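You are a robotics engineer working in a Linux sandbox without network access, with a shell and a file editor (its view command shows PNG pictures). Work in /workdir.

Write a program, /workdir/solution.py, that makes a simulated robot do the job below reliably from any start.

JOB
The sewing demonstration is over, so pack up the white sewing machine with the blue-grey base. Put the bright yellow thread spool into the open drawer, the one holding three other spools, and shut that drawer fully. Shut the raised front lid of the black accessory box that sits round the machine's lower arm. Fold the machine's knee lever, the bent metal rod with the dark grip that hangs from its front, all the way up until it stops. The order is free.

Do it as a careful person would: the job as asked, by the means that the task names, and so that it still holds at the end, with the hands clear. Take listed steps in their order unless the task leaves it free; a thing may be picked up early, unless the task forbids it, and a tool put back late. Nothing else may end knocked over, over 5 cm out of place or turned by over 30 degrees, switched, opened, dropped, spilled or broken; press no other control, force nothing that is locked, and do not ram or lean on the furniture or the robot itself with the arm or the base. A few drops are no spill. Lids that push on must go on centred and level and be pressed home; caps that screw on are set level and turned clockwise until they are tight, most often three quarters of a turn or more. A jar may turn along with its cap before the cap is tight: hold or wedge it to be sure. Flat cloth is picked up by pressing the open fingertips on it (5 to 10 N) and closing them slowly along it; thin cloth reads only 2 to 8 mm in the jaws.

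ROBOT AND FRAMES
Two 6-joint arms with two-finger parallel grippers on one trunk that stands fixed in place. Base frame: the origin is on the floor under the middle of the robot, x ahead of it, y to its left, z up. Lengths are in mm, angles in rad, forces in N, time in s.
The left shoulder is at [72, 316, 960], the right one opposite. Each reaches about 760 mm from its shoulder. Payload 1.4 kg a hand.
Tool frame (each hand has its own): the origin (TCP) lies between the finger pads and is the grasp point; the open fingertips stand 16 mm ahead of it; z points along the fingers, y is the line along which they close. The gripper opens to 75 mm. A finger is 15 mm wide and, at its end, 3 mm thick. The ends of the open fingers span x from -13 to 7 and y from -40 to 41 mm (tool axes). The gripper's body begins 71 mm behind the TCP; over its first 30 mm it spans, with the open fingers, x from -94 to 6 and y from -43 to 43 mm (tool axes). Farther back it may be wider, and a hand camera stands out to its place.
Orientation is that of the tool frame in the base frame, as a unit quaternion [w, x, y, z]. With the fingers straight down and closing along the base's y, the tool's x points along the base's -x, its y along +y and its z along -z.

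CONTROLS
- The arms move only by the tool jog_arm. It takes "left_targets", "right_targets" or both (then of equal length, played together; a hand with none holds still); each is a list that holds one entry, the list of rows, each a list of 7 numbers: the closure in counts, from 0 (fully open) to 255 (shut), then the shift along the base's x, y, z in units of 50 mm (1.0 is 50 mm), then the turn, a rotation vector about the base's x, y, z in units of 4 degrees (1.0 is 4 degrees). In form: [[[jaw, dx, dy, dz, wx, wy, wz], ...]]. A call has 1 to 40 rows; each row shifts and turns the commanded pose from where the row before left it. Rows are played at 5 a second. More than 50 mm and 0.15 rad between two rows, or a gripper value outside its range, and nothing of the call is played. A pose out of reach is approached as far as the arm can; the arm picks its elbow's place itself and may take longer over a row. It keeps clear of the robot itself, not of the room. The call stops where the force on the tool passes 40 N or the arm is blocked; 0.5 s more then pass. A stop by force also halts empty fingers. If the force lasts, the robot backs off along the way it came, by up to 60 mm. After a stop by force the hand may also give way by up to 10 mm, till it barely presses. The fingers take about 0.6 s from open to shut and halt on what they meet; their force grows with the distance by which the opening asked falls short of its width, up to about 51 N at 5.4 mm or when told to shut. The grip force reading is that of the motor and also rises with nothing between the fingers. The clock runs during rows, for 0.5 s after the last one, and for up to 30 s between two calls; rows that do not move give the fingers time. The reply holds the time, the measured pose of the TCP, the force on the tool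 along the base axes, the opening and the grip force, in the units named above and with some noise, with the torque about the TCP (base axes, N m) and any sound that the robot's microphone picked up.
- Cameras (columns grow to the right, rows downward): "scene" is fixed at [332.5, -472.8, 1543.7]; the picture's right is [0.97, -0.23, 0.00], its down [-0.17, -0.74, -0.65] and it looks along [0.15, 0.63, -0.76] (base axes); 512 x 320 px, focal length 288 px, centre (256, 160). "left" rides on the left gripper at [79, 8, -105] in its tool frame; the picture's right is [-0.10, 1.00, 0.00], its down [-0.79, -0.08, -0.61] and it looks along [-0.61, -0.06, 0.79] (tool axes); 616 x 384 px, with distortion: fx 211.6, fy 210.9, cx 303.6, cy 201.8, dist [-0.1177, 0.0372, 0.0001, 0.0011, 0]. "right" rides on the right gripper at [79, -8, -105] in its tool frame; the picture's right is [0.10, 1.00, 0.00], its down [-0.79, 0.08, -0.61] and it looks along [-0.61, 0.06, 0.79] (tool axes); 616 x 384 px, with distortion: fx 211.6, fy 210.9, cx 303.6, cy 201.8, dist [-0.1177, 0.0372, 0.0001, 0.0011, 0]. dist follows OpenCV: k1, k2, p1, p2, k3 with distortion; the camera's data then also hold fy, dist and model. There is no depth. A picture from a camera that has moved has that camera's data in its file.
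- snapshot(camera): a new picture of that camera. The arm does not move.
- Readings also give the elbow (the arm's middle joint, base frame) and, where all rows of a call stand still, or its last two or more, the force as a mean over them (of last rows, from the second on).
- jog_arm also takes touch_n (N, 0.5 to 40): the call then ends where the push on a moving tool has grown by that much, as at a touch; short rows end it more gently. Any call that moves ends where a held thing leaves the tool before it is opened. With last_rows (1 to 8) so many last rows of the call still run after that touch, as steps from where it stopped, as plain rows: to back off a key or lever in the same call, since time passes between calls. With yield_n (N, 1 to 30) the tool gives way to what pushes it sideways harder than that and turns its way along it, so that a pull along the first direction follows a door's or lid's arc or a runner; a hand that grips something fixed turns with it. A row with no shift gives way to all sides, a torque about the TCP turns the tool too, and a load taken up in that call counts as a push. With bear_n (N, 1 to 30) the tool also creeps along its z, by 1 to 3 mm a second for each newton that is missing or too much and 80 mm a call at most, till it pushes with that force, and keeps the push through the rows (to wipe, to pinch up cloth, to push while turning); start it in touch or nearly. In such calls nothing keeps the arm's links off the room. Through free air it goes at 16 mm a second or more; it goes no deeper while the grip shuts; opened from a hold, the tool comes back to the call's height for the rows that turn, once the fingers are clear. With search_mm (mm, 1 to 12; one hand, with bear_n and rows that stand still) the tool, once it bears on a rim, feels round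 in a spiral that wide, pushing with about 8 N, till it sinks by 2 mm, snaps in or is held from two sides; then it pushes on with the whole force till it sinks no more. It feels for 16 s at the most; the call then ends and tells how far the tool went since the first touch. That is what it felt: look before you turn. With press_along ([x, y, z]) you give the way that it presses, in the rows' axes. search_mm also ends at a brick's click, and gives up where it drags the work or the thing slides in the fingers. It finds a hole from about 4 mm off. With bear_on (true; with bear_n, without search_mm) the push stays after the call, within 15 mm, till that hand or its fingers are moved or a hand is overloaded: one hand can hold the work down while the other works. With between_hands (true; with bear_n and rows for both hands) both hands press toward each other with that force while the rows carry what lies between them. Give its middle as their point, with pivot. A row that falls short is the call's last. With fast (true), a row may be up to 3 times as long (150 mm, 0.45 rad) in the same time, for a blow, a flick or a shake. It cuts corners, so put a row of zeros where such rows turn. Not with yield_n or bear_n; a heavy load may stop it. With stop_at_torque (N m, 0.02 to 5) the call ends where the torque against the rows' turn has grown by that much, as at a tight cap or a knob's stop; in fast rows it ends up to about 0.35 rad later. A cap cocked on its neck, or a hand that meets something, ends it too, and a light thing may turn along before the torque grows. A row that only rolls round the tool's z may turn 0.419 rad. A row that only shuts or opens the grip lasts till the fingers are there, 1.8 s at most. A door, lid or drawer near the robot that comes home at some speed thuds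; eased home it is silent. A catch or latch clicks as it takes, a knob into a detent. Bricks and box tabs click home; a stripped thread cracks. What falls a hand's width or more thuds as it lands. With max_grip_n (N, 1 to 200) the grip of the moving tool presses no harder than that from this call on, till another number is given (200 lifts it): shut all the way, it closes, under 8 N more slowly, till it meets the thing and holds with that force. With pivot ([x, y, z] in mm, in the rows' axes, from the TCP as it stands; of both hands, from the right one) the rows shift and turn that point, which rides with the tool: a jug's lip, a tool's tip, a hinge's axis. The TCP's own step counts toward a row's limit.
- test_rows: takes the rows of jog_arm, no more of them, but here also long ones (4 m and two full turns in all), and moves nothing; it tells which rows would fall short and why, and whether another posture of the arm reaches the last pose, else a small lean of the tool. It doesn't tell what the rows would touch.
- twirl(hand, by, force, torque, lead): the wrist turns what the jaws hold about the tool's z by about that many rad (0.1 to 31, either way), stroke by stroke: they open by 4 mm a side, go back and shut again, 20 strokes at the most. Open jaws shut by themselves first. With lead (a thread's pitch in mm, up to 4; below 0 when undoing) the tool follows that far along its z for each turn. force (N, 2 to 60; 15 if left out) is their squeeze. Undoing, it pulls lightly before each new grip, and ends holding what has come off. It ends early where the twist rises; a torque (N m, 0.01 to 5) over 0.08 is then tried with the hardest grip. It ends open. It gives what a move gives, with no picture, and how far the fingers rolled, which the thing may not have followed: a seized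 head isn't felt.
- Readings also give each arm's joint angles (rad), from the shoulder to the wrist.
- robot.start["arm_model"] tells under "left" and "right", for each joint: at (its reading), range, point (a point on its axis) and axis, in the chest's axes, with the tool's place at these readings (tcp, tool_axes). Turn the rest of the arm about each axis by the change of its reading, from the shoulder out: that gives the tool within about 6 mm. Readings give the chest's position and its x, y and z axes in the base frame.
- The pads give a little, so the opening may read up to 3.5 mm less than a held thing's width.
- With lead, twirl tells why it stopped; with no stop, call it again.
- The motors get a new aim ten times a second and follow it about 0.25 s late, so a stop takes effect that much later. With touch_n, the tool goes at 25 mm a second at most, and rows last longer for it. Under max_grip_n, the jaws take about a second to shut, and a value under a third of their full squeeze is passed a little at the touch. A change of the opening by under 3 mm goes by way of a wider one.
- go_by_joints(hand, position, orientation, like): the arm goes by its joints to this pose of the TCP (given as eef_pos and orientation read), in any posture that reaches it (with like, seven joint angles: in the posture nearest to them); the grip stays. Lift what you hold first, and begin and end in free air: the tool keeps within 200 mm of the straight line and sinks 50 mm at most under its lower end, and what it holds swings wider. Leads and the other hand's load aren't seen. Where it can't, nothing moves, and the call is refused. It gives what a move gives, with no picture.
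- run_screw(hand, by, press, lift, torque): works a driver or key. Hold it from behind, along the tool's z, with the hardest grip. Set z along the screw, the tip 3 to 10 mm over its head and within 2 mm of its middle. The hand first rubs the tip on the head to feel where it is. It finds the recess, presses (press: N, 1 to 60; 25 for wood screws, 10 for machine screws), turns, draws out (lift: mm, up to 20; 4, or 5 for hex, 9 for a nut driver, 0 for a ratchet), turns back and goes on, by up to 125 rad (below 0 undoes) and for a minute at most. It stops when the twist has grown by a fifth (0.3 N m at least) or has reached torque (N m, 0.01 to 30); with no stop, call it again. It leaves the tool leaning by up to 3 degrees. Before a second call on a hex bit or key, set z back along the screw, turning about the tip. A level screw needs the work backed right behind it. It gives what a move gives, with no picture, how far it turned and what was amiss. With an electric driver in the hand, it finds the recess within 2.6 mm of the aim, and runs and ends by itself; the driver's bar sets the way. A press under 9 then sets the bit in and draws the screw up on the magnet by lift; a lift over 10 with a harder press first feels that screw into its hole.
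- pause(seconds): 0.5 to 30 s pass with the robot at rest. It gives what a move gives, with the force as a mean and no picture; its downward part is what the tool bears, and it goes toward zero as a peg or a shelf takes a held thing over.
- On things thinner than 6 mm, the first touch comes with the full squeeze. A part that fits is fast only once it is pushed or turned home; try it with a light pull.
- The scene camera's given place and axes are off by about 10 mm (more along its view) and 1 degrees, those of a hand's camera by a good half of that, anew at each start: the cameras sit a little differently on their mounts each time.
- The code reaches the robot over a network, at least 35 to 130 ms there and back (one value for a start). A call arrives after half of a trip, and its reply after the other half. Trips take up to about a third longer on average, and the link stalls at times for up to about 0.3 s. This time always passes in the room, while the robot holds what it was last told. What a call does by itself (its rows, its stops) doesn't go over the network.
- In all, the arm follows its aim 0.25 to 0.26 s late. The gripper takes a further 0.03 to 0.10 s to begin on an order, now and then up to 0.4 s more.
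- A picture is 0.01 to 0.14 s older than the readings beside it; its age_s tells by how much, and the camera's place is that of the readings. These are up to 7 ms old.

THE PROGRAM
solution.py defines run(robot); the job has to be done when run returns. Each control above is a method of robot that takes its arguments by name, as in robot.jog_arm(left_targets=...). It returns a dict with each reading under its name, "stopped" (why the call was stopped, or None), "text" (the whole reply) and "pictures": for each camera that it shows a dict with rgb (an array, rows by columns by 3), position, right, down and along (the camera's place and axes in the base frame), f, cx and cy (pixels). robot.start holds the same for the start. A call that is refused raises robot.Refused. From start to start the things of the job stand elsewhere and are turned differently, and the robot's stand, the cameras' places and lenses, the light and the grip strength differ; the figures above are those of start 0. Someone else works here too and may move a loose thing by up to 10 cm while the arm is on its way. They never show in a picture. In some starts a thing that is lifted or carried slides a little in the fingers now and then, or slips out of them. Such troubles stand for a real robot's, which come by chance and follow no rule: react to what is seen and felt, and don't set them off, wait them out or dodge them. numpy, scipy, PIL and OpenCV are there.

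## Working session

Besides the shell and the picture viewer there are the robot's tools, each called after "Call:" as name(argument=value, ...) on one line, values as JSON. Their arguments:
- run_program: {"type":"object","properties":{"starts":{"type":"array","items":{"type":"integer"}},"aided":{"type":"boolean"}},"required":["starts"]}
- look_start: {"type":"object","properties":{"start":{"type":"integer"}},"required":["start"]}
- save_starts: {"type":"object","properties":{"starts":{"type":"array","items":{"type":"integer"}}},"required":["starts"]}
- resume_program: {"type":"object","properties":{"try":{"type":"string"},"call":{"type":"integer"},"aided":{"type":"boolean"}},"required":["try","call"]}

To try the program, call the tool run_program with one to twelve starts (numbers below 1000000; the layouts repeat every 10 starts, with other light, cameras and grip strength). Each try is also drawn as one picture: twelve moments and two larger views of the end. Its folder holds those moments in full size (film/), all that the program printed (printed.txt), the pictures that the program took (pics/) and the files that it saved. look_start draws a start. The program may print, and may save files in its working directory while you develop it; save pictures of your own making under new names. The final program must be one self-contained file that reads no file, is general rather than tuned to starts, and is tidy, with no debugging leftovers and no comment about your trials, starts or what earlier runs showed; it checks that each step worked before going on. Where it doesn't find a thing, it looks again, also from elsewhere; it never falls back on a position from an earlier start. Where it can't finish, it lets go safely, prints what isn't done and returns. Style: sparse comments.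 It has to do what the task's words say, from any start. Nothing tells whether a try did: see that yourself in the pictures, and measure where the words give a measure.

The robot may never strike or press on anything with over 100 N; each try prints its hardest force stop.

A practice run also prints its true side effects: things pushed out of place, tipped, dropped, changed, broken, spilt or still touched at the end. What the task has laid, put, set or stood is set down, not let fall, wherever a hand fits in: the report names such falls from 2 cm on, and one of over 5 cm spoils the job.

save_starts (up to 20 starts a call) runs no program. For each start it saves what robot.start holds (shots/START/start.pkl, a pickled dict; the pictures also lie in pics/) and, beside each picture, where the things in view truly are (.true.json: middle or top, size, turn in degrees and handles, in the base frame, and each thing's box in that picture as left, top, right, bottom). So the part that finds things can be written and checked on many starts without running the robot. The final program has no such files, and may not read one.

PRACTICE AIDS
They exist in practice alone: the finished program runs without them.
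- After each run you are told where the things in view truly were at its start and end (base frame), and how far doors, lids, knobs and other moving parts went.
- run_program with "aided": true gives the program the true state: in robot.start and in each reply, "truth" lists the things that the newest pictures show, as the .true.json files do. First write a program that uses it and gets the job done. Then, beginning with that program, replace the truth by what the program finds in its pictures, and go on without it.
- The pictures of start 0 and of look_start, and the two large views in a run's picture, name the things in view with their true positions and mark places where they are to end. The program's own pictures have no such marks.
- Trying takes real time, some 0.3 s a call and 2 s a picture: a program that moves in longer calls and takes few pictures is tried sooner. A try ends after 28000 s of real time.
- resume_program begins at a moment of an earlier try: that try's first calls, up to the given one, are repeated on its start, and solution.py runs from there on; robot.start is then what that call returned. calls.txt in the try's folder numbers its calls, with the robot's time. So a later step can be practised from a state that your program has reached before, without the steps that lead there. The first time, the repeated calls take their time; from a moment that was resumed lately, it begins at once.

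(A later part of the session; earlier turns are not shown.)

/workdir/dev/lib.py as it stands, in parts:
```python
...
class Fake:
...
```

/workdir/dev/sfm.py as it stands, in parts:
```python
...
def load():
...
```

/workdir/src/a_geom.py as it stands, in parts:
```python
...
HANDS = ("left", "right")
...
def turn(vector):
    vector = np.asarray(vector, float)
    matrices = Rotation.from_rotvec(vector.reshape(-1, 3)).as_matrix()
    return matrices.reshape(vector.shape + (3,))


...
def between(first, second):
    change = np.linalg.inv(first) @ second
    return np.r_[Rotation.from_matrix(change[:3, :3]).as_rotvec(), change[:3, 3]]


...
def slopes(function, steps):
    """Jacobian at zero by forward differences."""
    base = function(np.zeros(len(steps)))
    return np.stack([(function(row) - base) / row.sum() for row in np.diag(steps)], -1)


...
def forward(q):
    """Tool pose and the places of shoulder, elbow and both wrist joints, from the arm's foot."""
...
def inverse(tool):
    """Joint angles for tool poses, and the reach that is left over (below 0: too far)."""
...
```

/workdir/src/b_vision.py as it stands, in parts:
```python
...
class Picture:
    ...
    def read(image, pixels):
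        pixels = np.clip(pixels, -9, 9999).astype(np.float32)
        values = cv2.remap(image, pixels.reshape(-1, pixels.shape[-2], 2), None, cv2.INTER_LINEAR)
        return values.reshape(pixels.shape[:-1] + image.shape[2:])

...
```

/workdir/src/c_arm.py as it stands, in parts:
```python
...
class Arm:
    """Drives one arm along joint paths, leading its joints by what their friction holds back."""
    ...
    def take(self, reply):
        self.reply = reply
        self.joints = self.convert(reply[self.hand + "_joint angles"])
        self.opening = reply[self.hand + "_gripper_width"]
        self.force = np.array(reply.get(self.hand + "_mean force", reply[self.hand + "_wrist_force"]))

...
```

```bash
cd /workdir && cat src/c_arm.py; cat dev/logger.py dev/x1.py dev/x2.py dev/lib.py
```

```text
# ---------------------------------------------------------------- room, arms and planning

class Room:
    """What is known of the parts that move."""

    def __init__(self):
        self.drawer = 0.0       # pushed in by so much; None while that is unsure
        self.lid = LID_RAISED
        self.lever = 0.0
        self.spool = None

    def marks(self, eye):
        marks = edge_marks(FIXED_EDGES, eye)
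        if self.drawer is None:
            return marks
        return np.vstack([marks, edge_marks(DRAWER_EDGES, eye, self.drawer)])

    def drawer_boxes(self):
        if self.drawer is None:
            return [(-168, 4, -169, 169, 622, 752)]
        return slid(DRAWER_FRONT + DRAWER_TRAY + DRAWER_CONTENTS, self.drawer)

    def lid_boxes(self):
        return [(46, 70, *LID_SPAN, 856, 896)] if self.lid > 45 else []

    def opaque(self):
        return FURNITURE + MACHINE + [ACCESSORY_BOX] + self.lid_boxes() + self.drawer_boxes()

    def boxes(self, spool=True):
        boxes = self.opaque() + CLUTTER
        if spool and self.spool is not None:
            points = carry(self.spool, SPOOL)
            boxes.append(np.stack([points.min(0), points.max(0)], 1).ravel())
        return boxes


def rod_distance(points, angle):
    """Distance to the knee lever; the angle may differ from one set of points to the next."""
    local = (points - LEVER_PIVOT) @ about(Y, np.radians(angle))
    nearest = np.full(local.shape[:-1], 99.0)
    close = abs(local[..., 1]) < 110
    local = local[close]
    gaps = []
    for start, end in zip(LEVER_BENDS, LEVER_BENDS[1:]):
        share = np.clip((local - start) @ (end - start) / ((end - start) ** 2).sum(), 0, 1)
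        gaps.append(np.linalg.norm(local - start - share[:, None] * (end - start), axis=-1))
    gaps[-1] = gaps[-1] - 7
    nearest[close] = np.min(gaps, 0) - LEVER_RADIUS
    return nearest


def search(score, low, high, rng, count=300, rounds=6):
    """Evolutionary search for the parameters with the best score."""
    low, high = np.asarray(low, float), np.asarray(high, float)
    crowd = rng.uniform(low, high, (3 * count, len(low)))
    values = score(crowd)
    for _ in range(rounds):
        order = np.argsort(-values)[:max(count // 10, 8)]
        crowd, values = crowd[order], values[order]
        a, b, c = (rng.choice(crowd, count) for _ in range(3))
        fresh = a + rng.uniform(0, 0.8, (count, 1)) * (b - c)
        fresh += rng.normal(size=fresh.shape) * (high - low) * rng.uniform(0, 0.3, (count, 1)) ** 2
        fresh = np.clip(fresh, low, high)
        crowd, values = np.vstack([crowd, fresh]), np.r_[values, score(fresh)]
    return crowd[values.argmax()], values.max()


def given_pose(data):
    axes = np.transpose([data["right"], data["down"], data["along"]])
    return pose(Rotation.from_matrix(axes).as_matrix(), data["position"])


class Arm:
    """Drives one arm along joint paths, leading its joints by what their friction holds back."""

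    REAL_JOINTS = [0, 1, 3, 4, 5, 6]
    FRICTION = np.radians([0.27, 0.47, 0.5, 0.55, 0.42, 0.35])

    def __init__(self, robot, hand):
        self.robot, self.hand = robot, hand
        model = robot.start["arm_model"][hand]
        mirror = np.sign(model["axis"][0][2])
        self.signs = np.array([mirror, 1, 1, 1, mirror, mirror])
        self.foot = pose(place=np.add(model["point"][0], robot.start["chest position"]))
        self.limits = np.sort([self.convert(end) for end in np.transpose(model["range"])], 0)
        self.take(robot.start)
        self.command = self.read_pose()
        self.mount = np.linalg.inv(self.command) @ given_pose(robot.start["pictures"][hand])
        self.aim = self.joints.copy()
        self.jaws = FULL_OPENING
        self.load = None

    def convert(self, readings):
        middle = np.array([0, 0, 0, 0, np.pi / 2, 0])
        return (np.asarray(readings)[self.REAL_JOINTS] - middle) * self.signs + middle

    def take(self, reply):
        self.reply = reply
        self.joints = self.convert(reply[self.hand + "_joint angles"])
        self.opening = reply[self.hand + "_gripper_width"]
        self.force = np.array(reply.get(self.hand + "_mean force", reply[self.hand + "_wrist_force"]))

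    def read_pose(self):
        axes = Rotation.from_quat(np.roll(self.reply[self.hand + "_orientation"], -1)).as_matrix()
        return pose(axes, self.reply[self.hand + "_eef_pos"])

    def play(self, aims, stride, rest=1, **options):
        """Command the joint aims in turn, at most stride mm a row. False if it was stopped."""
        aims = np.vstack([self.aim, aims])
        fine = np.vstack([np.linspace(a, b, 12) for a, b in zip(aims, aims[1:])])
        tools = forward(fine)[0]
        spin = Rotation.from_matrix(tools[1:, :3, :3] @ tools[:-1, :3, :3].swapaxes(1, 2)).magnitude()
        shift = np.linalg.norm(np.diff(tools[:, :3, 3], axis=0), axis=1)
        way = np.r_[0, np.cumsum(np.maximum(shift, 280 * spin) + 1e-6)]
        stops = np.linspace(0, way[-1], int(way[-1] / stride) + 2)[1:]
        if stride > 12 and len(stops) > 1:
            stops = np.r_[stops[:-1], way[-1] - stops[0] * np.array([0.45, 0.15, 0])]
        steps = np.transpose([np.interp(stops, way, column) for column in fine.T])
        steps = np.vstack([steps] + [steps[-1]] * rest)
        closure = float(np.clip(255 * (1 - self.jaws / FULL_OPENING), 0, 255))
        for first in range(0, len(steps), 40):
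            rows = []
            for self.aim in steps[first:first + 40]:
                target = self.foot @ forward(self.aim)[0]
                spin = Rotation.from_matrix(target[:3, :3] @ self.command[:3, :3].T).as_rotvec()
                shift = target[:3, 3] - self.command[:3, 3]
                rows.append([closure, *np.r_[shift / 50, np.degrees(spin) / 4].round(6).tolist()])
                self.command = target
            self.take(self.robot.jog_arm(**{self.hand + "_targets": [rows]}, **options))
            if self.reply["stopped"]:
                self.command, self.aim = self.read_pose(), self.joints.copy()
                return False
        return True

    def follow(self, path, stride):
        """Follow joint readings; each joint is led in the way that it moves."""
        moves = np.diff(np.vstack([self.joints, path]), axis=0)
        lead = self.FRICTION * np.clip(moves / np.radians(0.15), -1, 1)
        return self.play(np.hstack([path - 0.8 * moves + lead, path + lead]).reshape(-1, 6), stride)

    def settle(self, goal, tolerance=1.5):
        for _ in range(4):
            miss = between(forward(self.joints)[0], forward(goal)[0])
            if np.linalg.norm(miss * [100, 100, 100, 1, 1, 1]) < tolerance:
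                break
            error, held = goal - self.joints, self.aim - self.joints
            lead = np.sign(error) * np.clip(held * np.sign(error), 0.8 * self.FRICTION, 3 * self.FRICTION)
            self.play([np.where(abs(error) > np.radians(0.08), goal + lead, self.aim)], 8)

    def grip(self, opening, **options):
        self.jaws = opening
        self.play([self.aim], 8, rest=5, **options)


class Rig:
    """Both arms and the cameras, worked in the bench frame."""

    def __init__(self, robot):
        self.robot = robot
        self.rng = np.random.default_rng(0)
        self.arms = {hand: Arm(robot, hand) for hand in HANDS}
        self.room = Room()
        self.calibration = None

    def joints(self, hand):
        return self.calibration.true_joints(hand, self.arms[hand].joints)

    def tool(self, hand, q=None):
        return self.calibration.foot(hand) @ forward(self.joints(hand) if q is None else q)[0]

    def solve(self, hand, tools):
        """Joints for tool poses, and by how many mm each pose is beyond the arm."""
        q, spare = inverse(np.linalg.inv(self.calibration.foot(hand)) @ tools)
        low, high = self.arms[hand].limits + self.calibration.part(hand + " joints")
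        beyond = np.maximum(np.maximum(low - q, q - high) + 0.05, 0).sum(-1)
        return q, np.maximum(2 - spare, 0) + 150 * beyond

    def heading(self, hand, place):
        way = np.asarray(place) - self.calibration.foot(hand)[:3, 3]
        return np.degrees(np.arctan2(way[..., 1], way[..., 0]))

    def balls(self, hand, q):
        """Centres and radii of balls that cover the arm, the gripper's motor and the camera."""
        foot = self.calibration.foot(hand)
        tool, joints = forward(q)
        shoulder, elbow, wrist, knuckle = np.moveaxis(joints, -2, 0)
        ahead = np.cross(about(Z, q[..., 0]) @ Y, unit(wrist - knuckle))
        arm = [knuckle, knuckle + 50 * ahead, wrist, (shoulder + elbow) / 2]
        arm += [wrist + share * (elbow - wrist) for share in (0.25, 0.5, 0.75, 1)]
        camera = self.arms[hand].mount[:3, 3] + [6, 0, -8]
        on_tool = np.vstack([(-44, 0, -115), (-44, 0, -140), np.linspace(camera, (-10, 0, -120), 8)])
        centres = np.concatenate([np.stack(arm, -2), carry(tool, on_tool)], -2)
        return carry(foot, centres), np.array([40, 45, 45, 55, 55, 55, 55, 60, 45, 35, 19] + [7] * 7)

    def shape(self, hand, q, opening, load=None):
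        parts = finger_points(opening) + [body_points()]
        if load is not None:
            parts.append(carry(load, SPOOL))
        skin = carry(self.tool(hand, q), np.vstack(parts))
        centres, radii = self.balls(hand, q)
        return np.concatenate([skin, centres], -2), np.r_[np.zeros(skin.shape[-2]), radii]

    def clearance(self, hand, q, opening, boxes, load=None, lever=True):
        points, radii = self.shape(hand, q, opening, load)
        gap = box_distance(points, boxes)
        if lever:
            gap = np.minimum(gap, rod_distance(points, self.room.lever))
        centres, sizes = points[..., radii > 0, :], radii[radii > 0]
        centres = np.concatenate([centres, carry(self.tool(hand, q), PALM)], -2)
        sizes = np.r_[sizes, PALM_RADII]
        other = HANDS[hand == "left"]
        others, other_sizes = self.balls(other, self.joints(other))
        others, other_sizes = np.vstack([others, carry(self.tool(other), PALM)]), np.r_[other_sizes, PALM_RADII]
        apart = np.linalg.norm(centres[..., None, :] - others, axis=-1) - other_sizes - 15
        own = box_distance(carry(np.linalg.inv(self.calibration.base()), centres), TRUNK)
        return np.minimum((gap - radii).min(-1), (np.minimum(apart.min(-1), own) - sizes).min(-1))

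    def merit(self, hand, tools, opening, boxes, enough, **options):
        """Clearance of tool poses, up to what is enough, less a charge for being out of reach."""
        q, beyond = self.solve(hand, tools)
        value = np.zeros(beyond.shape)
        near = beyond < 25
        if near.any():
            value[near] = np.minimum(self.clearance(hand, q[near], opening, boxes, **options), enough)
        return value - 3 * beyond

    def drive(self, hand, path, stride, settle=False):
        arm = self.arms[hand]
        path = np.array([2 * q - self.calibration.true_joints(hand, q) for q in path])
        if not arm.follow(path, stride):
            raise Failed(f"the {hand} arm was stopped: {arm.reply['stopped']}")
        if settle:
            arm.settle(path[-1])

    def line(self, hand, goal, stride=10, settle=True):
        start = self.tool(hand)
        step = between(start, goal)
        shares = np.linspace(0, 1, int(np.linalg.norm(step * [200, 200, 200, 1, 1, 1]) / 15) + 2)[1:]
        self.drive(hand, self.solve(hand, nudge(start, shares[:, None] * step))[0], stride, settle)

    def travel(self, hand, goal, stride=32, cost=None, settle=False):
        """Go to a tool pose through free air, by two points on the way where that is needed."""
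        arm = self.arms[hand]
        start, end = self.joints(hand), self.solve(hand, goal)[0]
        boxes, opening = self.room.boxes(), max(arm.opening, arm.jaws)

        def routes(detours, count):
            knots = np.linspace(start, end, 4) + np.pad(detours.reshape(-1, 2, 6), ((0, 0), (1, 1), (0, 0)))
            blend = np.maximum(1 - abs(np.linspace(0, 3, 3 * count + 1)[:, None] - np.arange(4)), 0)
            return blend @ knots

        def gaps(q):
            return self.clearance(hand, q, opening, boxes, arm.load)

        def score(detours):
            q = routes(detours, 6)
            low, high = arm.limits + np.array([[0.08, 0.08, 0.33, 0.08, 0.08, 0.08], [-0.08] * 6])
            beyond = np.maximum(np.maximum(low - q, q - high), 0).sum((1, 2))
            value = -(np.maximum(30 - gaps(q), 0) ** 3).mean(1) / 100 - 300 * beyond
            value -= 10 * np.linalg.norm(np.diff(q, axis=1), axis=2).sum(1)
            return value - (cost(self.tool(hand, q)).mean(1) if cost else 0)

        detour = np.zeros(12)
        direct = gaps(routes(detour, 20))[0]
        ends = min(direct[0], direct[-1])
        if cost or direct.min() < min(25, ends - 1):
            for width in (0.25, 0.5, 0.9):
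                detour, _ = search(score, [-width] * 12, [width] * 12, self.rng, 50, 9)
                if gaps(routes(detour, 20)).min() > min(8, ends - 3):
                    break
            else:
                raise Failed(f"no free way for the {hand} arm")
        self.drive(hand, routes(detour, 1)[0, 1:], stride, settle)

    def park(self, hand):
        outward = np.sign(self.arms[hand].foot[1, 3])
        q = np.array([[outward * swing, -0.35, 1.75, 1.3, np.pi / 2, 0] for swing in (0.5, 0.3, 0.1, 0.8)])
        gap = self.clearance(hand, q, FULL_OPENING, self.room.boxes())
        goal = q[np.minimum(gap, 50).argmax()]
        if abs(goal - self.joints(hand)).max() > 0.1:
            self.travel(hand, self.tool(hand, goal))

    def snapshot(self, name):
        data = self.robot.snapshot(camera=name)["pictures"][name]
        if name == "scene":
            return Picture(name, data)
        return Picture(name, data, self.arms[name].joints, self.arms[name].opening)

    def look(self, name):
        picture = self.snapshot(name)
        picture.share = self.calibration.fit_bench(picture, self.room, self.rng)
        return picture

    def viewpoint(self, hand, eye, target, roll=0):
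        """A tool pose that puts the camera near the eye with the target clear of the fingers."""
        def tools(p):
            way = np.asarray(target) - p[:, :3]
            lean = np.degrees(np.arctan2(np.hypot(way[:, 0], way[:, 1]), -way[:, 2])) - p[:, 3]
            axes = attitude(np.degrees(np.arctan2(way[:, 1], way[:, 0])), lean)
            axes = turn(unit(way) * np.radians(roll)) @ axes
            return pose(axes, p[:, :3] - axes @ self.arms[hand].mount[:3, 3])

        def score(p):
            return (self.merit(hand, tools(p), FULL_OPENING, self.room.boxes(), 45)
                    - 0.1 * np.linalg.norm(p[:, :3] - eye, axis=1) - 0.3 * abs(p[:, 3] - 20))

        best, value = search(score, [*np.subtract(eye, 250), 10], [*np.add(eye, 250), 30], self.rng, 100, 8)
        return tools(best[None])[0], value

    def find_bench(self, picture):
        arm = self.arms.get(picture.name)
        mounts = {hand: arm.mount for hand, arm in self.arms.items()}
        mounts["scene"] = given_pose(self.robot.start["pictures"]["scene"])
        feet = {hand: arm.foot for hand, arm in self.arms.items()}
        camera = arm.foot @ forward(picture.joints)[0] @ arm.mount if arm else mounts["scene"]
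        options = [Calibration(guess, feet, mounts) for guess in bench_guesses(picture, camera, self.rng)]
        shares = [option.fit_bench(picture, self.room, self.rng) for option in options]
        if max(shares) >= GOOD_SHARE:
            self.calibration = options[int(np.argmax(shares))]
        return max(shares)



import pickle, time, traceback
np.set_printoptions(precision=1, suppress=True, linewidth=170)
_log = []
_out = open("dbg.txt", "w")
def dbg(*a):
    print(len([e for e in _log if e[0] != "note"]), *a, file=_out, flush=True)
def note(tag, data):
    _log.append(("note", tag, pickle.loads(pickle.dumps(data))))
class _Proxy:
    def __init__(self, robot):
        self.r, self.start, self.Refused = robot, robot.start, robot.Refused
    def __getattr__(self, name):
        def call(**k):
            r = getattr(self.r, name)(**k)
            _log.append((name, k, r))
            extra = {a: b for a, b in r.items() if a not in ("text", "t", "pictures", "truth", "taken", "stopped") and not a.startswith(("left_", "right_", "chest", "left joints", "right joints"))}
            if r.get("stopped") or extra: dbg("   !!", r.get("t"), r.get("stopped"), extra)
            return r
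        return call
_fit_bench = Calibration.fit_bench
def _fb(self, picture, room, rng):
    before = self.camera(picture)
    share = _fit_bench(self, picture, room, rng)
    d = between(before, picture.pose)
    dbg("   look", picture.name, round(float(share), 2), "moved", np.degrees(d[:3]), d[3:])
    note("pic", dict(name=picture.name, rgb=picture.rgb.astype(np.uint8), pose=picture.pose, before=before, share=share, joints=picture.joints, opening=picture.opening, room=dict(vars(room)), mount=self.mount(picture.name) if picture.name in HANDS else None))
    return share
Calibration.fit_bench = _fb
_run = run
def run(robot):
    t = time.process_time()
    try:
        _run(_Proxy(robot))
    except Exception:
        print(traceback.format_exc()[-900:])
    dbg("cpu", time.process_time() - t)
    pickle.dump((robot.start, _log), open("log.pkl", "wb"))

def calibrate(rig, hand):
    s = 1 if hand == "left" else -1
    pictures = []
    for eye, target, roll in (((-300, 170 * s, 1060), (-20, 0, 770), 0), ((-200, 30 * s, 1100), (-20, -60 * s, 770), 35),
                              ((-330, 40 * s, 960), (-20, 40 * s, 740), -25), ((-170, 90 * s, 1020), (-30, 30 * s, 740), 0)):
        tool, value = rig.viewpoint(hand, eye, target, roll * s)
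        dbg("view", tool[:3, 3], value)
        rig.travel(hand, tool)
        pictures.append(rig.snapshot(hand))
    dbg("fingers", rig.calibration.fit_fingers(pictures, rig.rng), rig.calibration.part(hand + " mount") * [57, 57, 57, 1, 1, 1])
    for p in pictures:
        rig.calibration.fit_bench(p, rig.room, rig.rng)
    dbg("joints", np.degrees(rig.calibration.part(hand + " joints")), "bench", np.linalg.inv(rig.calibration.base())[:3, 3])


def begin(robot):
    rig = Rig(robot)
    rig.find_bench(Picture("scene", robot.start["pictures"]["scene"]))
    for hand in HANDS:
        rig.line(hand, pose(place=Z * max(1040 - rig.tool(hand)[2, 3], 20)) @ rig.tool(hand), 30, False)
        rig.park(hand)
    return rig

def run(robot):
    rig = begin(robot)
    for hand in HANDS:
        calibrate(rig, hand)
        s = 1 if hand == "left" else -1
        for place, lean, roll in (((-40, 100 + 60 * s, 900), 70, 0), ((-75, -20 + 50 * s, 830), 25, 80), ((-200, 70 * s, 720), 70, 0)):
            def tools(p):
                return pose(attitude(rig.heading(hand, place), p[:, 3], roll), place + p[:, :3])
            best, v = search(lambda p: rig.merit(hand, tools(p), 75, rig.room.boxes(), 25) - 0.1 * abs(p[:, 3] - lean) - 0.2 * np.linalg.norm(p[:, :3], axis=1), [-200, -200, -50, 0], [50, 200, 200, 100], rig.rng, 100)
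            goal = tools(best[None])[0]
            rig.travel(hand, goal)
            dbg("travel err", goal[:3, 3], rig.tool(hand)[:3, 3] - goal[:3, 3])
            for d in ((0, 0, 0), (-15, 0, 0), (0, 8, 10)):
                g = pose(place=d) @ goal
                rig.line(hand, g)
                dbg("line err", rig.tool(hand)[:3, 3] - g[:3, 3])
            rig.look(hand)
        rig.park(hand)
import glob,pickle,time,sys
sys.path.insert(0,'/workdir/dev')
import sfm
exec(''.join(open(f).read() for f in sorted(glob.glob('/workdir/src/?_*.py'))))
np.set_printoptions(precision=1,suppress=True,linewidth=170)
class Fake:
    def __init__(s,st): s.start=st
def truebench(i):
    o,B=sfm.frame(sfm.shot_truth(i%10)); return pose(B,o)
```

```bash
cd /workdir && cat runs/006_start0/dbg.txt; echo; cat runs/006_start5/dbg.txt; cat dev/sfm.py; ls runs/006_start0/film runs/006_start0/pics | head -50
```

```text
0    look scene 0.81 moved [ 0.5 -0.5 -1.1] [  3.3   7.1 -12. ]
0    look scene 0.81 moved [ 0.6  0.3 -0.1] [-12.    4.2  -9.2]
0    look scene 0.8 moved [ 0.5 -2.8 -3.9] [ 53.1  17.  -21.9]
1    !! 2.5 None {'left hand out of reach, approached as far as the arm can': 'row 3 (row 3: joint 4 at its end (1 is at the shoulder); short by 4.0 mm and 0.0 rad)'}
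3    !! 9.9 None {'right hand out of reach, approached as far as the arm can': 'row 5 (row 5: joint 4 at its end (1 is at the shoulder); short by 8.0 mm and 0.0 rad)'}
4 view [-202.8  100.9 1004.9] 38.80535868989599
6 view [-134.1  -11.6  983.5] 34.00291396629003
8 view [-207.2   47.4  918.2] 38.682080158597714
10 view [-86.3  45.9 930.1] 38.72630651200828
12 fingers 0.9586206896551724 [-0.2 -0.2 -0.3 -3.5  0.1  3. ]
12    look left 0.95 moved [-0.6  0.2 -3.4] [-17.9   0.3 -10.6]
12    look left 0.95 moved [-0.1 -0.3 -0.3] [0.8 1.2 0.1]
12    look left 0.95 moved [-0.   0.1  0.2] [ 0.6 -0.2 -0.1]
12    look left 0.91 moved [-0.2 -0.1 -0.1] [ 1.1  1.  -0.2]
12 joints [ 0.2 -0.6 -0.3 -1.3  1.7 -1. ] bench [529.1 209.5  -0.8]
13 travel err [-39.8 160.4 900.2] [  0.3   0.5 -12.8]
18 line err [ 3.1 -2.6 -4.6]
23 line err [ 3.8 -3.2 -4.4]
28 line err [ 3.2 -1.6 -4.7]
29    look left 0.94 moved [ 0.3 -0.2 -0.2] [ 0.5 -0.8 -0.1]
30 travel err [-75.1  32.1 832.1] [  0.1  -0.1 -13. ]
35 line err [ 1.4 -3.2 -4.4]
40 line err [ 1.1 -1.6 -4.4]
45 line err [ 1.5 -3.2 -4.6]
46    look left 0.86 moved [0.2 0.1 0. ] [-0.2 -1.6 -2.2]
47 travel err [-220.5   73.5  733.9] [  1.7   2.2 -14.3]
52 line err [ -0.5   1.7 -12.6]
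57 line err [  0.6   6.1 -13. ]
62 line err [ -2.3   4.3 -13.1]
63    look left 0.89 moved [ 0.1  0.1 -0.1] [-0.2 -0.9 -0.1]
64 view [-203.  -101.2 1004.1] 38.80465603381105
66 view [-155.    25.9  993.6] 33.997438323187765
68 view [-205.2  -48.5  917.5] 38.88048149273585
70 view [-146.7  -60.9  923. ] 30.012206344989345
72 fingers 0.9793103448275862 [ 0.1  0.2 -0.   2.  -1.6  9.8]
72    look right 0.79 moved [-0.1 -0.  -0.5] [-5.8  1.8 -8.5]
72    look right 0.81 moved [-0.1  0.4  0.1] [ 0.5 -1.8  0.8]
72    look right 0.87 moved [ 0.1  0.3 -0. ] [-1.4  0.2 -1.2]
72    look right 0.86 moved [-0.1 -0.2  0. ] [-1.9  0.2 -0.2]
72 joints [-1.4 -0.5  0.2  0.3 -0.8 -1.7] bench [527.9 207.5  -1.3]
73 travel err [-40.7  42.9 900.5] [ -1.5  -0.9 -40.9]
78 line err [  0.1   1.3 -26.7]
83 line err [  0.1   0.5 -27.1]
88 line err [  0.5  -0.5 -25.2]
89    look right 0.66 moved [0.4 0.  0.1] [ 0.2 -2.  -1.6]
90 travel err [-76.6 -70.1 830.7] [ -0.1  -0.3 -30.7]
95 line err [ -0.4   0.2 -23.9]
100 line err [  0.2   0.4 -22.1]
105 line err [ -1.4  -1.3 -24.2]
106    look right 0.73 moved [-0.2  0.3 -0.1] [ 2.1 -0.5 -1. ]
107 travel err [-213.8  -70.6  720.6] [ -0.9   0.4 -34.7]
112 line err [ -9.1   0.3 -38.7]
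117 line err [ -9.8   1.4 -39.7]
122 line err [ -8.6  -0.5 -38.2]
123    look right 0.85 moved [0.5 0.1 0.1] [-0.6 -1.9 -2.4]
124 cpu 9.039907265

0    look scene 0.63 moved [ 0.1 -1.  -0.3] [10.2 -8.1 20.9]
0    look scene 0.64 moved [ 0.1 -1.2 -0.5] [14.6 -5.  18.3]
0    look scene 0.64 moved [0.2 0.1 1.2] [ -4.8 -10.5  23. ]
1    !! 2.7 None {'left hand out of reach, approached as far as the arm can': 'row 5 (row 5: joint 4 at its end (1 is at the shoulder); short by 9.0 mm and 0.0 rad)'}
3    !! 6.8 None {'right hand out of reach, approached as far as the arm can': 'row 5 (row 5: joint 4 at its end (1 is at the shoulder); short by 8.0 mm and 0.0 rad)'}
4 view [-234.1  131.9  986.5] 32.89843542400126
6 view [-209.    89.1  948.3] 17.979655822910992
8 view [-223.6   62.   908.8] 35.37945557180743
10 view [-189.4  120.7  906.1] 21.228943421629047
12 fingers 0.9862068965517241 [  0.2   0.   -0.1   2.9   0.7 -10.6]
12    look left 0.94 moved [-0.9  1.4 -2.7] [-11.5   3.1  -7.6]
12    look left 0.95 moved [ 0.2 -0.2  0.1] [2.  0.1 0.8]
12    look left 0.9 moved [ 0.2 -0.4 -0.1] [ 0.1 -0.5 -1.9]
12    look left 0.84 moved [0.  0.2 0. ] [ 0.7 -0.  -0.1]
12 joints [ 0.7 -0.5 -0.2 -0.6  1.4 -1.3] bench [ 726.  -219.4    0. ]
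13 travel err [-42.8 160.8 902.7] [ -0.1   1.7 -35.7]
18 line err [ -1.1   0.2 -28.1]
23 line err [  1.1   1.6 -27.3]
28 line err [ -0.7  -0.  -27.8]
29    look left 0.64 moved [-0.2 -0.   0.3] [1.7 1.5 0.2]
30 travel err [-104.1   58.6  853.6] [ -0.7  -0.3 -30.6]
35 line err [ -2.1   1.5 -34.5]
40 line err [ -1.6   0.7 -33.3]
45 line err [ -1.3   0.  -29.1]
46    look left 0.83 moved [-0.3 -0.3 -0.1] [-1.4 -2.5  0.2]
47 travel err [-211.7   72.   721.5] [  0.5   1.3 -35.2]
52 line err [ -4.6   6.2 -41.8]
57 line err [ -5.    7.1 -44. ]
62 line err [ -5.9   8.1 -43.9]
63    look left 0.95 moved [ 0.1 -0.2 -0. ] [-1.2 -0.6 -1. ]
64 view [-199.7 -102.3 1005.3] 43.44669220079023
66 view [-151.3   19.8  993.8] 35.08622049604628
68 view [-204.5  -48.1  917.9] 38.72169099988645
70 view [-127.5  -94.2  916. ] 33.68086082821358
72 fingers 0.9655172413793104 [ 0.1 -0.1 -0.2 -2.6 -0.9 13.6]
72    look right 0.77 moved [-0.1  0.9 -3.1] [-7.8  9.   0.9]
72    look right 0.81 moved [-0.1  0.4 -0.1] [-1.5 -1.4  0.4]
72    look right 0.85 moved [ 0.4  0.3 -0.1] [-0.1 -0.5 -1. ]
72    look right 0.82 moved [-0.   0.  -0.1] [-0.1  1.2  0.6]
72 joints [-0.1 -0.7 -0.1 -0.1  0.5 -3. ] bench [ 721.6 -224.6   -0.1]
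73 travel err [-39.5  40.  900.8] [ -0.5   0.  -40.4]
78 line err [  1.5  -0.1 -25.9]
83 line err [  2.9  -0.1 -25.6]
88 line err [  2.1  -0.5 -25.2]
89    look right 0.68 moved [0.2 0.  0.1] [ 0.7 -0.9 -1. ]
90 travel err [-80.8 -68.7 833. ] [  1.1   1.5 -31. ]
95 line err [  0.7   0.3 -24.5]
100 line err [  0.2  -0.2 -24.9]
105 line err [  1.7   2.2 -19.7]
106    look right 0.68 moved [-0.1 -0.   0. ] [ 0.8  0.8 -0.3]
107 travel err [-210.   -67.4  722.3] [ -0.1  -1.2 -33.7]
108    !! 169.0 None {'right hand out of reach, approached as far as the arm can': 'row 3 (row 3: joint 4 at its end (1 is at the shoulder); short by 8.0 mm and 0.017 rad)'}
112 line err [ -5.   -1.4 -57.8]
113    !! 174.3 None {'right hand out of reach, approached as far as the arm can': 'row 5 (row 5: joint 4 at its end (1 is at the shoulder); short by 10.0 mm and 0.017 rad)'}
117 line err [ 10.   -0.5 -96.4]
122 line err [  7.3   0.9 -99. ]
123    look right 0.78 moved [ 0.3 -0.  -0. ] [-0.1 -3.7 -0.6]
124 cpu 8.023953162
import pickle,json,numpy as np,cv2,sys,os,glob
sys.path.insert(0,'/workdir/dev')
from kin import *
def frame(things):
    d=[t for t in things if t['name']=='notions drawer' and 'axis' in t][0]
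    yaw=np.arctan2(-d['axis'][1],-d['axis'][0]); B=rotm([0,0,yaw])
    l=[t for t in things if t['name']=='accessory box front lid']
    o=np.array(d['centre'])*[1,1,0]+B@[4,0,0]
    o2=np.array(d['handles'][0])*[1,1,0]+B@[166,0,0]
    os_=[o,o2]+([np.array(l[0]['pivot'])*[1,1,0]-B@[65,20,0]] if l else [])
    return np.mean(os_,0),B
def shot_truth(i):
    return sum([json.load(open(f'/workdir/shots/{i}/pics/000_{c}.true.json'))['things'] for c in('scene','left','right')],[])
def mk(p,cam,o,B,tag,r):
    K=np.array([[p['f'],0,p['cx']],[0,p.get('fy',p['f']),p['cy']],[0,0,1]])
    R=Rot.from_matrix(B.T@np.array([p['right'],p['down'],p['along']]).T).as_matrix()
    return dict(rgb=p['rgb'],K=K,dist=np.array(p.get('dist',np.zeros(5))),R0=R,c0=B.T@(p['position']-o),cam=cam,tag=tag,o=o,B=B,r={k:v for k,v in (r or {}).items() if k not in('pictures','truth','text')})
def load():
    V=[]
    for f in('003_start2','003_start4'):
        st,o,yaw,log=pickle.load(open(f'/workdir/runs/{f}/log.pkl','rb'))
        o,B=frame(st['truth'])
        for i,(h,r,s) in enumerate(log): V.append(mk(s['pictures'][h],h,o,B,(int(f[-1]),i),r))
    for i in range(20):
        s=pickle.load(open(f'/workdir/shots/{i}/start.pkl','rb')); o,B=frame(shot_truth(i))
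        for c,p in s['pictures'].items(): V.append(mk(p,c,o,B,(i,-1),s))
    return V
def und(v,uv):
    return cv2.undistortPointsIter(np.asarray(uv,float).reshape(-1,1,2),v['K'],v['dist'],None,None,(3,50,1e-8)).reshape(-1,2)
def gmask(cam):
    m=np.full((384,616),255,np.uint8)
    cv2.fillPoly(m,[np.array([(243,160),(255,170),(245,295),(342,295),(345,170),(360,160),(480,300),(420,384),(125,384),(95,310)])],0)
    return m
if __name__=='__main__':
    V=load(); sift=cv2.SIFT_create(3000,contrastThreshold=0.02,enable_precise_upscale=True)
    for v in V:
        g=cv2.cvtColor(v['rgb'],cv2.COLOR_RGB2GRAY)
        k,d=sift.detectAndCompute(g,None if v['cam']=='scene' else gmask(v['cam']))
        v['uv']=np.array([a.pt for a in k]); v['n']=und(v,v['uv']); v['d']=np.sqrt(d/d.sum(1,keepdims=True)).astype(np.float32)
    print([len(v['uv']) for v in V])
    M={}
    for i,a in enumerate(V):
        for j in range(i):
            b=V[j]; S=a['d']@b['d'].T
            k=S.argmax(1); s1=S[np.arange(len(k)),k]; back=S.argmax(0); S[np.arange(len(k)),k]=0; s2=S.max(1)
            ok=(back[k]==np.arange(len(k)))&((1-s1)<0.7*(1-s2))
            ia=np.nonzero(ok)[0]; ib=k[ok]
            if len(ia)<20: continue
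            E,inl=cv2.findEssentialMat(a['n'][ia],b['n'][ib],np.eye(3),cv2.USAC_FAST,0.999,1.0/230)
            if E is None or E.shape!=(3,3) or inl.sum()<18: continue
            R1,R2,t=cv2.decomposeEssentialMat(E); Rr=b['R0'].T@a['R0']
            if min(np.linalg.norm(rotv(R@Rr.T)) for R in(R1,R2))>0.25: continue
            inl=inl.ravel()>0; M[i,j]=(ia[inl],ib[inl])
    print(len(M)); pickle.dump((V,M),open('/workdir/dev/m.pkl','wb'))
runs/006_start0/film:
00_0s.png
01_15s.png
02_35s.png
03_46s.png
04_64s.png
05_75s.png
06_96s.png
07_111s.png
08_131s.png
09_148s.png
10_177s.png
11_194s.png

runs/006_start0/pics:
000_left.json
000_left.png
000_right.json
000_right.png
000_scene.json
000_scene.png
008_left.json
008_left.png
010_left.json
010_left.png
013_left.json
013_left.png
015_left.json
015_left.png
036_left.json
036_left.png
057_left.json
057_left.png
077_left.json
077_left.png
081_right.json
081_right.png
084_right.json
084_right.png
086_right.json
086_right.png
089_right.json
089_right.png
109_right.json
109_right.png
129_right.json
129_right.png
149_right.json
149_right.png
```

View /workdir/runs/006_start0/film.png

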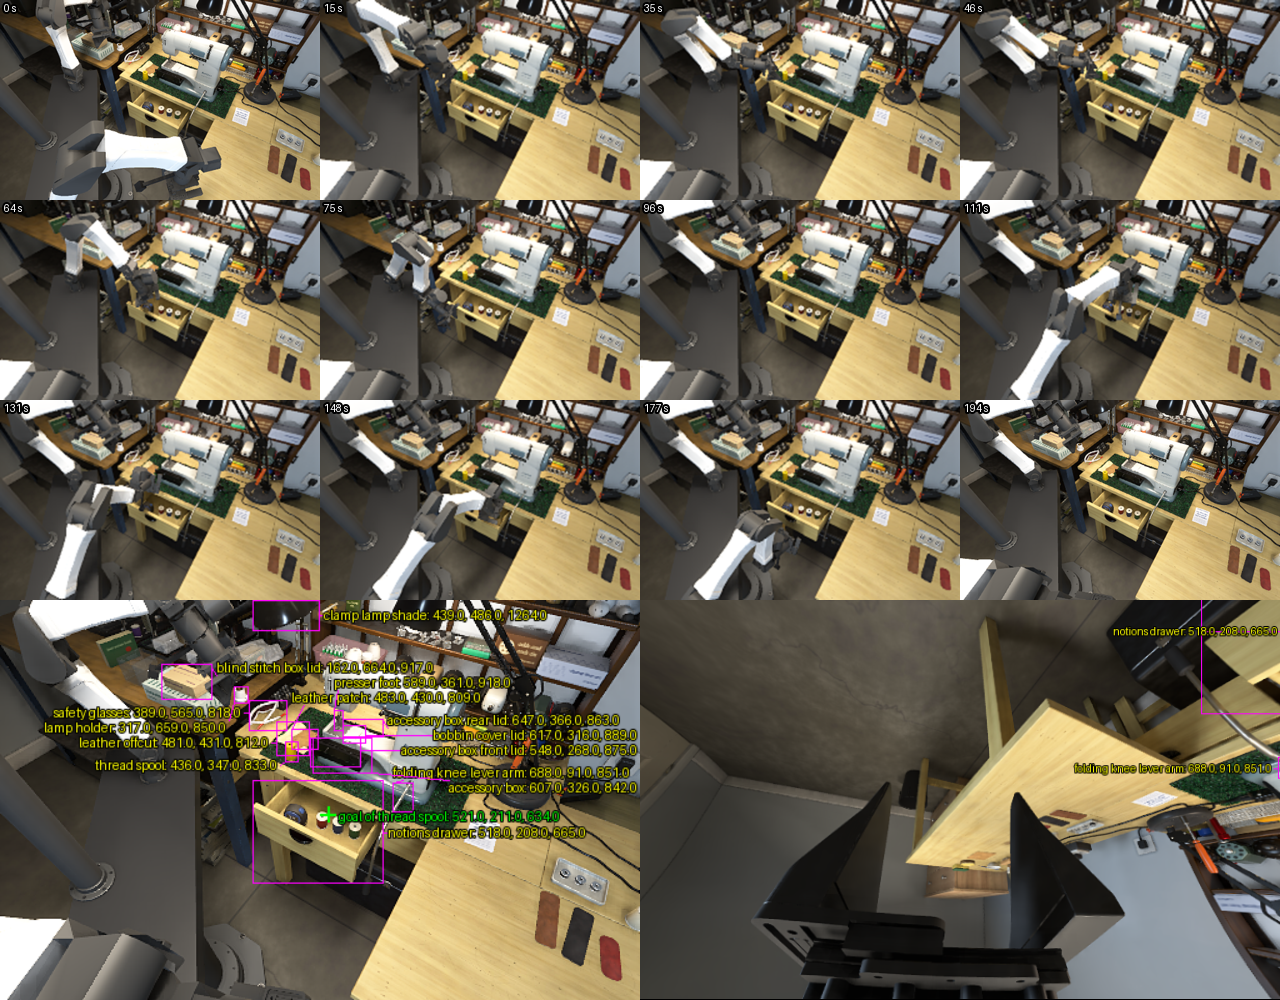

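```bash
cd /workdir && cat > dev/t3.py <<'E'
exec(open('/workdir/dev/lib.py').read())
st,log=pickle.load(open(sys.argv[1]+'/log.pkl','rb'))
cmd={h:np.array(st[h+'_eef_pos']) for h in HANDS}
print(st['arm_model']['left']['range'])
n=0
for e in log:
    if e[0]=='note': continue
    n+=1
    if e[0]!='jog_arm': continue
    h='left' if 'left_targets' in e[1] else 'right'
    rows=np.array(e[1][h+'_targets'][0]); cmd[h]=cmd[h]+50*rows[:,1:4].sum(0)
    r=e[2]
    if n<int(sys.argv[3]) and n>=int(sys.argv[2]): print(n,h,len(rows),r['t'],'meas-cmd',np.array(r[h+'_eef_pos'])-cmd[h],np.degrees(r[h+'_joint angles']),r[h+'_wrist_force'])
print(log[3][2]['text'])
E
python3 dev/t3.py runs/006_start0 0 30; python3 dev/t3.py runs/006_start0 64 80
```

```text
[[-2.58309, 3.01942], [-1.53589, 2.05949], [0.0, 0.0], [0.03491, 3.05433], [-1.53589, 1.53589], [0.03491, 3.10669], [-2.05949, 2.05949]]
1 left 6 2.5 meas-cmd [ -1.1  -1.8 -13.4] [-52.4   3.7   0.   89.6  87.5  89.8 -52.1] [-2.6, -4.6, -3.4]
2 left 23 8.3 meas-cmd [  0.2  -0.5 -10.9] [ -5.6 -21.1   0.  104.1  72.1  90.1   0.2] [-0.4, 0.7, 2.1]
3 right 9 9.9 meas-cmd [ -0.3   0.1 -33.4] [ 0.4 24.8  0.  67.5 87.4 89.7 -0.2] [-1.8, -0.9, -2.0]
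4 right 10 12.5 meas-cmd [  0.1   0.4 -34.3] [-28.8 -22.9   0.  109.9  67.   90.2  -0.1] [1.4, 0.6, 2.4]
5 left 10 15.2 meas-cmd [ -1.2   2.6 -14.9] [ 41.6  -4.    0.  106.1  60.1 113.4  52.5] [-2.0, 3.0, -1.9]
7 left 10 17.9 meas-cmd [ -1.   -0.3 -10. ] [ 35.6  40.9   0.   50.9  82.2 111.6  12.3] [-3.8, 3.3, -0.6]
9 left 18 22.4 meas-cmd [ -0.1   0.4 -15.3] [ 48.2   9.2   0.  114.6  48.2 126.6 112.8] [0.5, 0.2, -1.5]
11 left 12 25.6 meas-cmd [ -1.   -0.3 -12.7] [17.8 27.   0.  83.6 61.9 96.2 39.7] [-4.9, 0.4, -0.8]
13 left 13 30.0 meas-cmd [  0.4   0.1 -14.4] [  0.9 -10.2   0.  167.9 -44.1  91.6  -1.1] [1.8, -0.1, 1.1]
14 left 3 31.2 meas-cmd [ -3.    1.  -17.8] [  1.  -10.3   0.  167.7 -43.4  91.7  -1. ] [0.5, 1.1, -3.0]
15 left 3 32.4 meas-cmd [ -2.4   0.9 -17.2] [  1.  -11.9   0.  166.3 -41.   91.7  -1.1] [-0.2, 0.1, -3.7]
16 left 2 33.4 meas-cmd [ -2.4   0.9 -17.1] [  1.  -11.9   0.  166.3 -41.   91.7  -1.1] [-0.2, -0.1, -4.0]
17 left 2 34.4 meas-cmd [ -2.3   0.9 -17.1] [  1.  -11.9   0.  166.3 -41.   91.7  -1.1] [0.4, -0.4, -3.3]
18 left 2 35.4 meas-cmd [ -2.2   0.9 -17. ] [  1.  -11.9   0.  166.3 -41.   91.7  -1.1] [-0.1, 0.0, -2.6]
19 left 5 37.0 meas-cmd [  2.2   1.  -11.4] [  4.2 -13.3   0.  169.9 -42.6  94.6   0.1] [2.4, 0.9, -1.1]
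20 left 4 38.5 meas-cmd [ -1.6   1.5 -17.6] [  4.7 -14.7   0.  168.2 -40.   95.2   0.3] [-0.3, 0.4, -3.0]
21 left 2 39.5 meas-cmd [ -0.9   0.7 -16.1] [  4.2 -14.8   0.  168.2 -40.3  94.6   0.3] [0.4, -1.4, -0.8]
22 left 2 40.5 meas-cmd [ -0.9   1.5 -16.2] [  4.5 -14.8   0.  168.2 -40.3  95.3   0.4] [0.5, 0.1, -0.1]
23 left 2 41.5 meas-cmd [ -0.9   0.4 -16.2] [  4.1 -14.8   0.  168.2 -40.3  94.5   0.3] [0.9, -1.4, 0.1]
24 left 5 43.1 meas-cmd [ -2.5   0.6 -17.7] [ -1.  -15.8   0.  167.6 -38.   89.9  -1.8] [0.1, -1.4, -4.4]
25 left 3 44.3 meas-cmd [ -2.1   1.2 -17.7] [ -0.9 -17.2   0.  166.2 -35.7  90.2  -1.8] [0.1, -0.8, -4.7]
26 left 2 45.4 meas-cmd [ -2.    2.8 -17.7] [ -0.7 -17.2   0.  166.2 -35.7  89.9  -2.1] [0.0, 1.0, -2.1]
27 left 2 46.4 meas-cmd [ -2.1   1.6 -17.5] [ -0.5 -17.3   0.  166.2 -35.6  90.4  -1.8] [0.1, -0.2, -2.7]
28 left 2 47.4 meas-cmd [ -2.1   1.2 -17.4] [ -1.  -17.3   0.  166.1 -35.4  89.9  -1.7] [0.8, -0.7, -3.6]
t: 2.5
left_eef_pos: [188.3, 522.7, 1029.0]
left_orientation: [-0.002, -0.003, 1.0, -0.007]
left_wrist_force: [-2.6, -4.6, -3.4]
left_wrist_torque: [0.0, -0.01, -0.01]
left_gripper_width: 75.0
left_grip_force: 0.0
left_joint angles: [-0.915, 0.065, 0.0, 1.564, 1.527, 1.567, -0.909]
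left_elbow: [82.4, 331.0, 1222.2]
left hand out of reach, approached as far as the arm can: row 3 (row 3: joint 4 at its end (1 is at the shoulder); short by 4.0 mm and 0.0 rad)
right_eef_pos: [398.0, -296.3, 884.5]
right_orientation: [0.004, -0.006, 1.0, 0.003]
right_wrist_force: [0.5, 0.3, -0.4]
right_wrist_torque: [0.03, 0.01, -0.02]
right_gripper_width: 74.9
right_grip_force: 0.0
right_joint angles: [0.007, 0.466, 0.0, 1.63, 1.04, 1.566, -0.003]
right_elbow: [198.6, -297.1, 1196.9]
left joints allow a turn about the tool's z of: [1.047, -3.142]
chest position: [0.1, -0.0, 960.2]
chest axes: [[1.0, 0.0, 0.0], [0.0, 1.0, 0.0], [0.0, 0.0, 1.0]]
[[-2.58309, 3.01942], [-1.53589, 2.05949], [0.0, 0.0], [0.03491, 3.05433], [-1.53589, 1.53589], [0.03491, 3.10669], [-2.05949, 2.05949]]
64 left 18 96.3 meas-cmd [  0.8  -0.5 -15.4] [ -5.3 -21.    0.  103.9  73.   92.5  -1.1] [-0.4, -2.0, -2.3]
65 right 21 101.2 meas-cmd [  1.1  -3.9 -33. ] [ 33.1  38.1   0.   55.9  63.9  70.9 -39.7] [-5.2, -3.5, -1.0]
67 right 9 103.8 meas-cmd [ -0.1  -2.4 -32.8] [ 55.3  45.7   0.   47.1  61.5  93.2 -49.5] [-0.1, 0.1, 0.4]
69 right 16 107.8 meas-cmd [ -2.1   0.1 -40.3] [36.6 28.9  0.  96.5 18.9 76.5 16.7] [2.5, 3.4, -0.1]
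71 right 11 110.8 meas-cmd [  1.4  -1.3 -32.1] [ 40.4  56.    0.   41.9  59.4  81.  -22. ] [-0.5, -0.9, 0.1]
73 right 12 115.0 meas-cmd [  1.8  -2.9 -45.3] [ 52.7  52.6   0.   82.2 -24.3  91.1   1.7] [3.4, 4.0, -1.9]
74 right 9 117.4 meas-cmd [ -0.4  -3.7 -46.2] [ 52.6  52.3   0.   82.6 -24.7  91.    1.7] [0.8, 1.1, -3.9]
75 right 3 118.6 meas-cmd [  0.4  -4.2 -48.2] [ 52.6  51.3   0.   81.9 -23.4  91.    1.8] [0.4, 0.0, -1.9]
76 right 2 119.6 meas-cmd [  0.6  -4.  -48.5] [ 52.8  51.3   0.   81.8 -23.4  91.1   1.8] [0.3, 0.2, -2.3]
77 right 2 120.6 meas-cmd [  0.6  -3.9 -48.3] [ 52.8  51.3   0.   81.8 -23.4  91.1   1.8] [0.4, -1.1, -2.6]
78 right 2 121.7 meas-cmd [  0.4  -3.8 -48.1] [ 52.8  51.3   0.   81.8 -23.4  91.    2.2] [2.8, 2.9, -1.3]
79 right 9 124.1 meas-cmd [  1.2   1.1 -40.4] [ 52.9  49.7   0.   88.1 -27.6  91.2   2.1] [2.5, 3.6, -1.4]
t: 2.5
left_eef_pos: [188.3, 522.7, 1029.0]
left_orientation: [-0.002, -0.003, 1.0, -0.007]
left_wrist_force: [-2.6, -4.6, -3.4]
left_wrist_torque: [0.0, -0.01, -0.01]
left_gripper_width: 75.0
left_grip_force: 0.0
left_joint angles: [-0.915, 0.065, 0.0, 1.564, 1.527, 1.567, -0.909]
left_elbow: [82.4, 331.0, 1222.2]
left hand out of reach, approached as far as the arm can: row 3 (row 3: joint 4 at its end (1 is at the shoulder); short by 4.0 mm and 0.0 rad)
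right_eef_pos: [398.0, -296.3, 884.5]
right_orientation: [0.004, -0.006, 1.0, 0.003]
right_wrist_force: [0.5, 0.3, -0.4]
right_wrist_torque: [0.03, 0.01, -0.02]
right_gripper_width: 74.9
right_grip_force: 0.0
right_joint angles: [0.007, 0.466, 0.0, 1.63, 1.04, 1.566, -0.003]
right_elbow: [198.6, -297.1, 1196.9]
left joints allow a turn about the tool's z of: [1.047, -3.142]
chest position: [0.1, -0.0, 960.2]
chest axes: [[1.0, 0.0, 0.0], [0.0, 1.0, 0.0], [0.0, 0.0, 1.0]]
```

```bash
cd /workdir && cat > dev/t4.py <<'E'
exec(open('/workdir/dev/lib.py').read())
np.set_printoptions(precision=2)
for run in ('runs/006_start0','runs/006_start5'):
  st,log=pickle.load(open(run+'/log.pkl','rb'))
  for h in HANDS:
    arm=Arm(Fake(st),h); cmd=arm.command.copy(); data=[]
    n=0
    for e in log:
        if e[0]=='note': continue
        n+=1
        if e[0]!='jog_arm' or h+'_targets' not in e[1] or n>107: continue
        for r in e[1][h+'_targets'][0]:
            cmd[:3,3]+=50*np.array(r[1:4]); cmd[:3,:3]=turn(np.radians(4*np.array(r[4:])))@cmd[:3,:3]
        arm.take(e[2])
        T=forward(arm.joints)[0]
        J=slopes(lambda d:between(T,forward(arm.joints+d)[0]),[1e-5]*6)
        w=np.r_[T[:3,:3].T@e[2][h+'_wrist_torque'],T[:3,:3].T@arm.force/1000]
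        data.append((cmd.copy(),arm.joints,-J.T@w))
    C=np.array([d[0] for d in data[1:]]);Q=np.array([d[1] for d in data[1:]]);TQ=np.array([d[2] for d in data[1:]])
    def lag(p):
        c=C.copy(); c[:,:3,3]+=p[:3]
        return np.degrees(inverse(np.linalg.inv(arm.foot)@c)[0]-Q)
    s=least_squares(lambda p:(lag(p)-TQ*p[3:]).ravel(),np.zeros(9),loss='soft_l1',f_scale=.1)
    print(h,'bias',s.x[:3],'kp',57.3/s.x[3:],'res',s.fun.reshape(-1,6).std(0),'mean',s.fun.reshape(-1,6).mean(0),'lag',lag(s.x).std(0))
E
python3 dev/t4.py
```

```text
left bias [ -0.25   0.6  -14.58] kp [152.74 210.85 423.3  192.6  310.98  20.28] res [0.21 0.29 0.32 0.36 0.38 0.27] mean [-0.04 -0.03 -0.03  0.02  0.06 -0.15] lag [0.23 0.3  0.32 0.38 0.38 0.31]
right bias [  0.52  -1.86 -36.31] kp [  281.17    90.47   515.39 -4522.41    57.01    48.3 ] res [0.21 0.56 0.4  0.39 0.3  0.25] mean [-0.07 -0.13 -0.07 -0.02  0.02 -0.03] lag [0.22 0.58 0.41 0.39 0.32 0.28]
left bias [ -0.76   0.19 -37.8 ] kp [ 495.23   92.78  901.83  225.22 1036.97   34.7 ] res [0.19 0.44 0.49 0.45 0.39 0.23] mean [-0.04 -0.01  0.11  0.09  0.05 -0.03] lag [0.19 0.5  0.49 0.47 0.39 0.25]
right bias [  0.6    0.12 -35.98] kp [ 211.47  115.5   319.46 -411.94   37.17  172.39] res [0.2  0.55 0.34 0.36 0.37 0.21] mean [-0.08 -0.12 -0.12 -0.07 -0.21  0.06] lag [0.21 0.61 0.41 0.37 0.35 0.22]
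```

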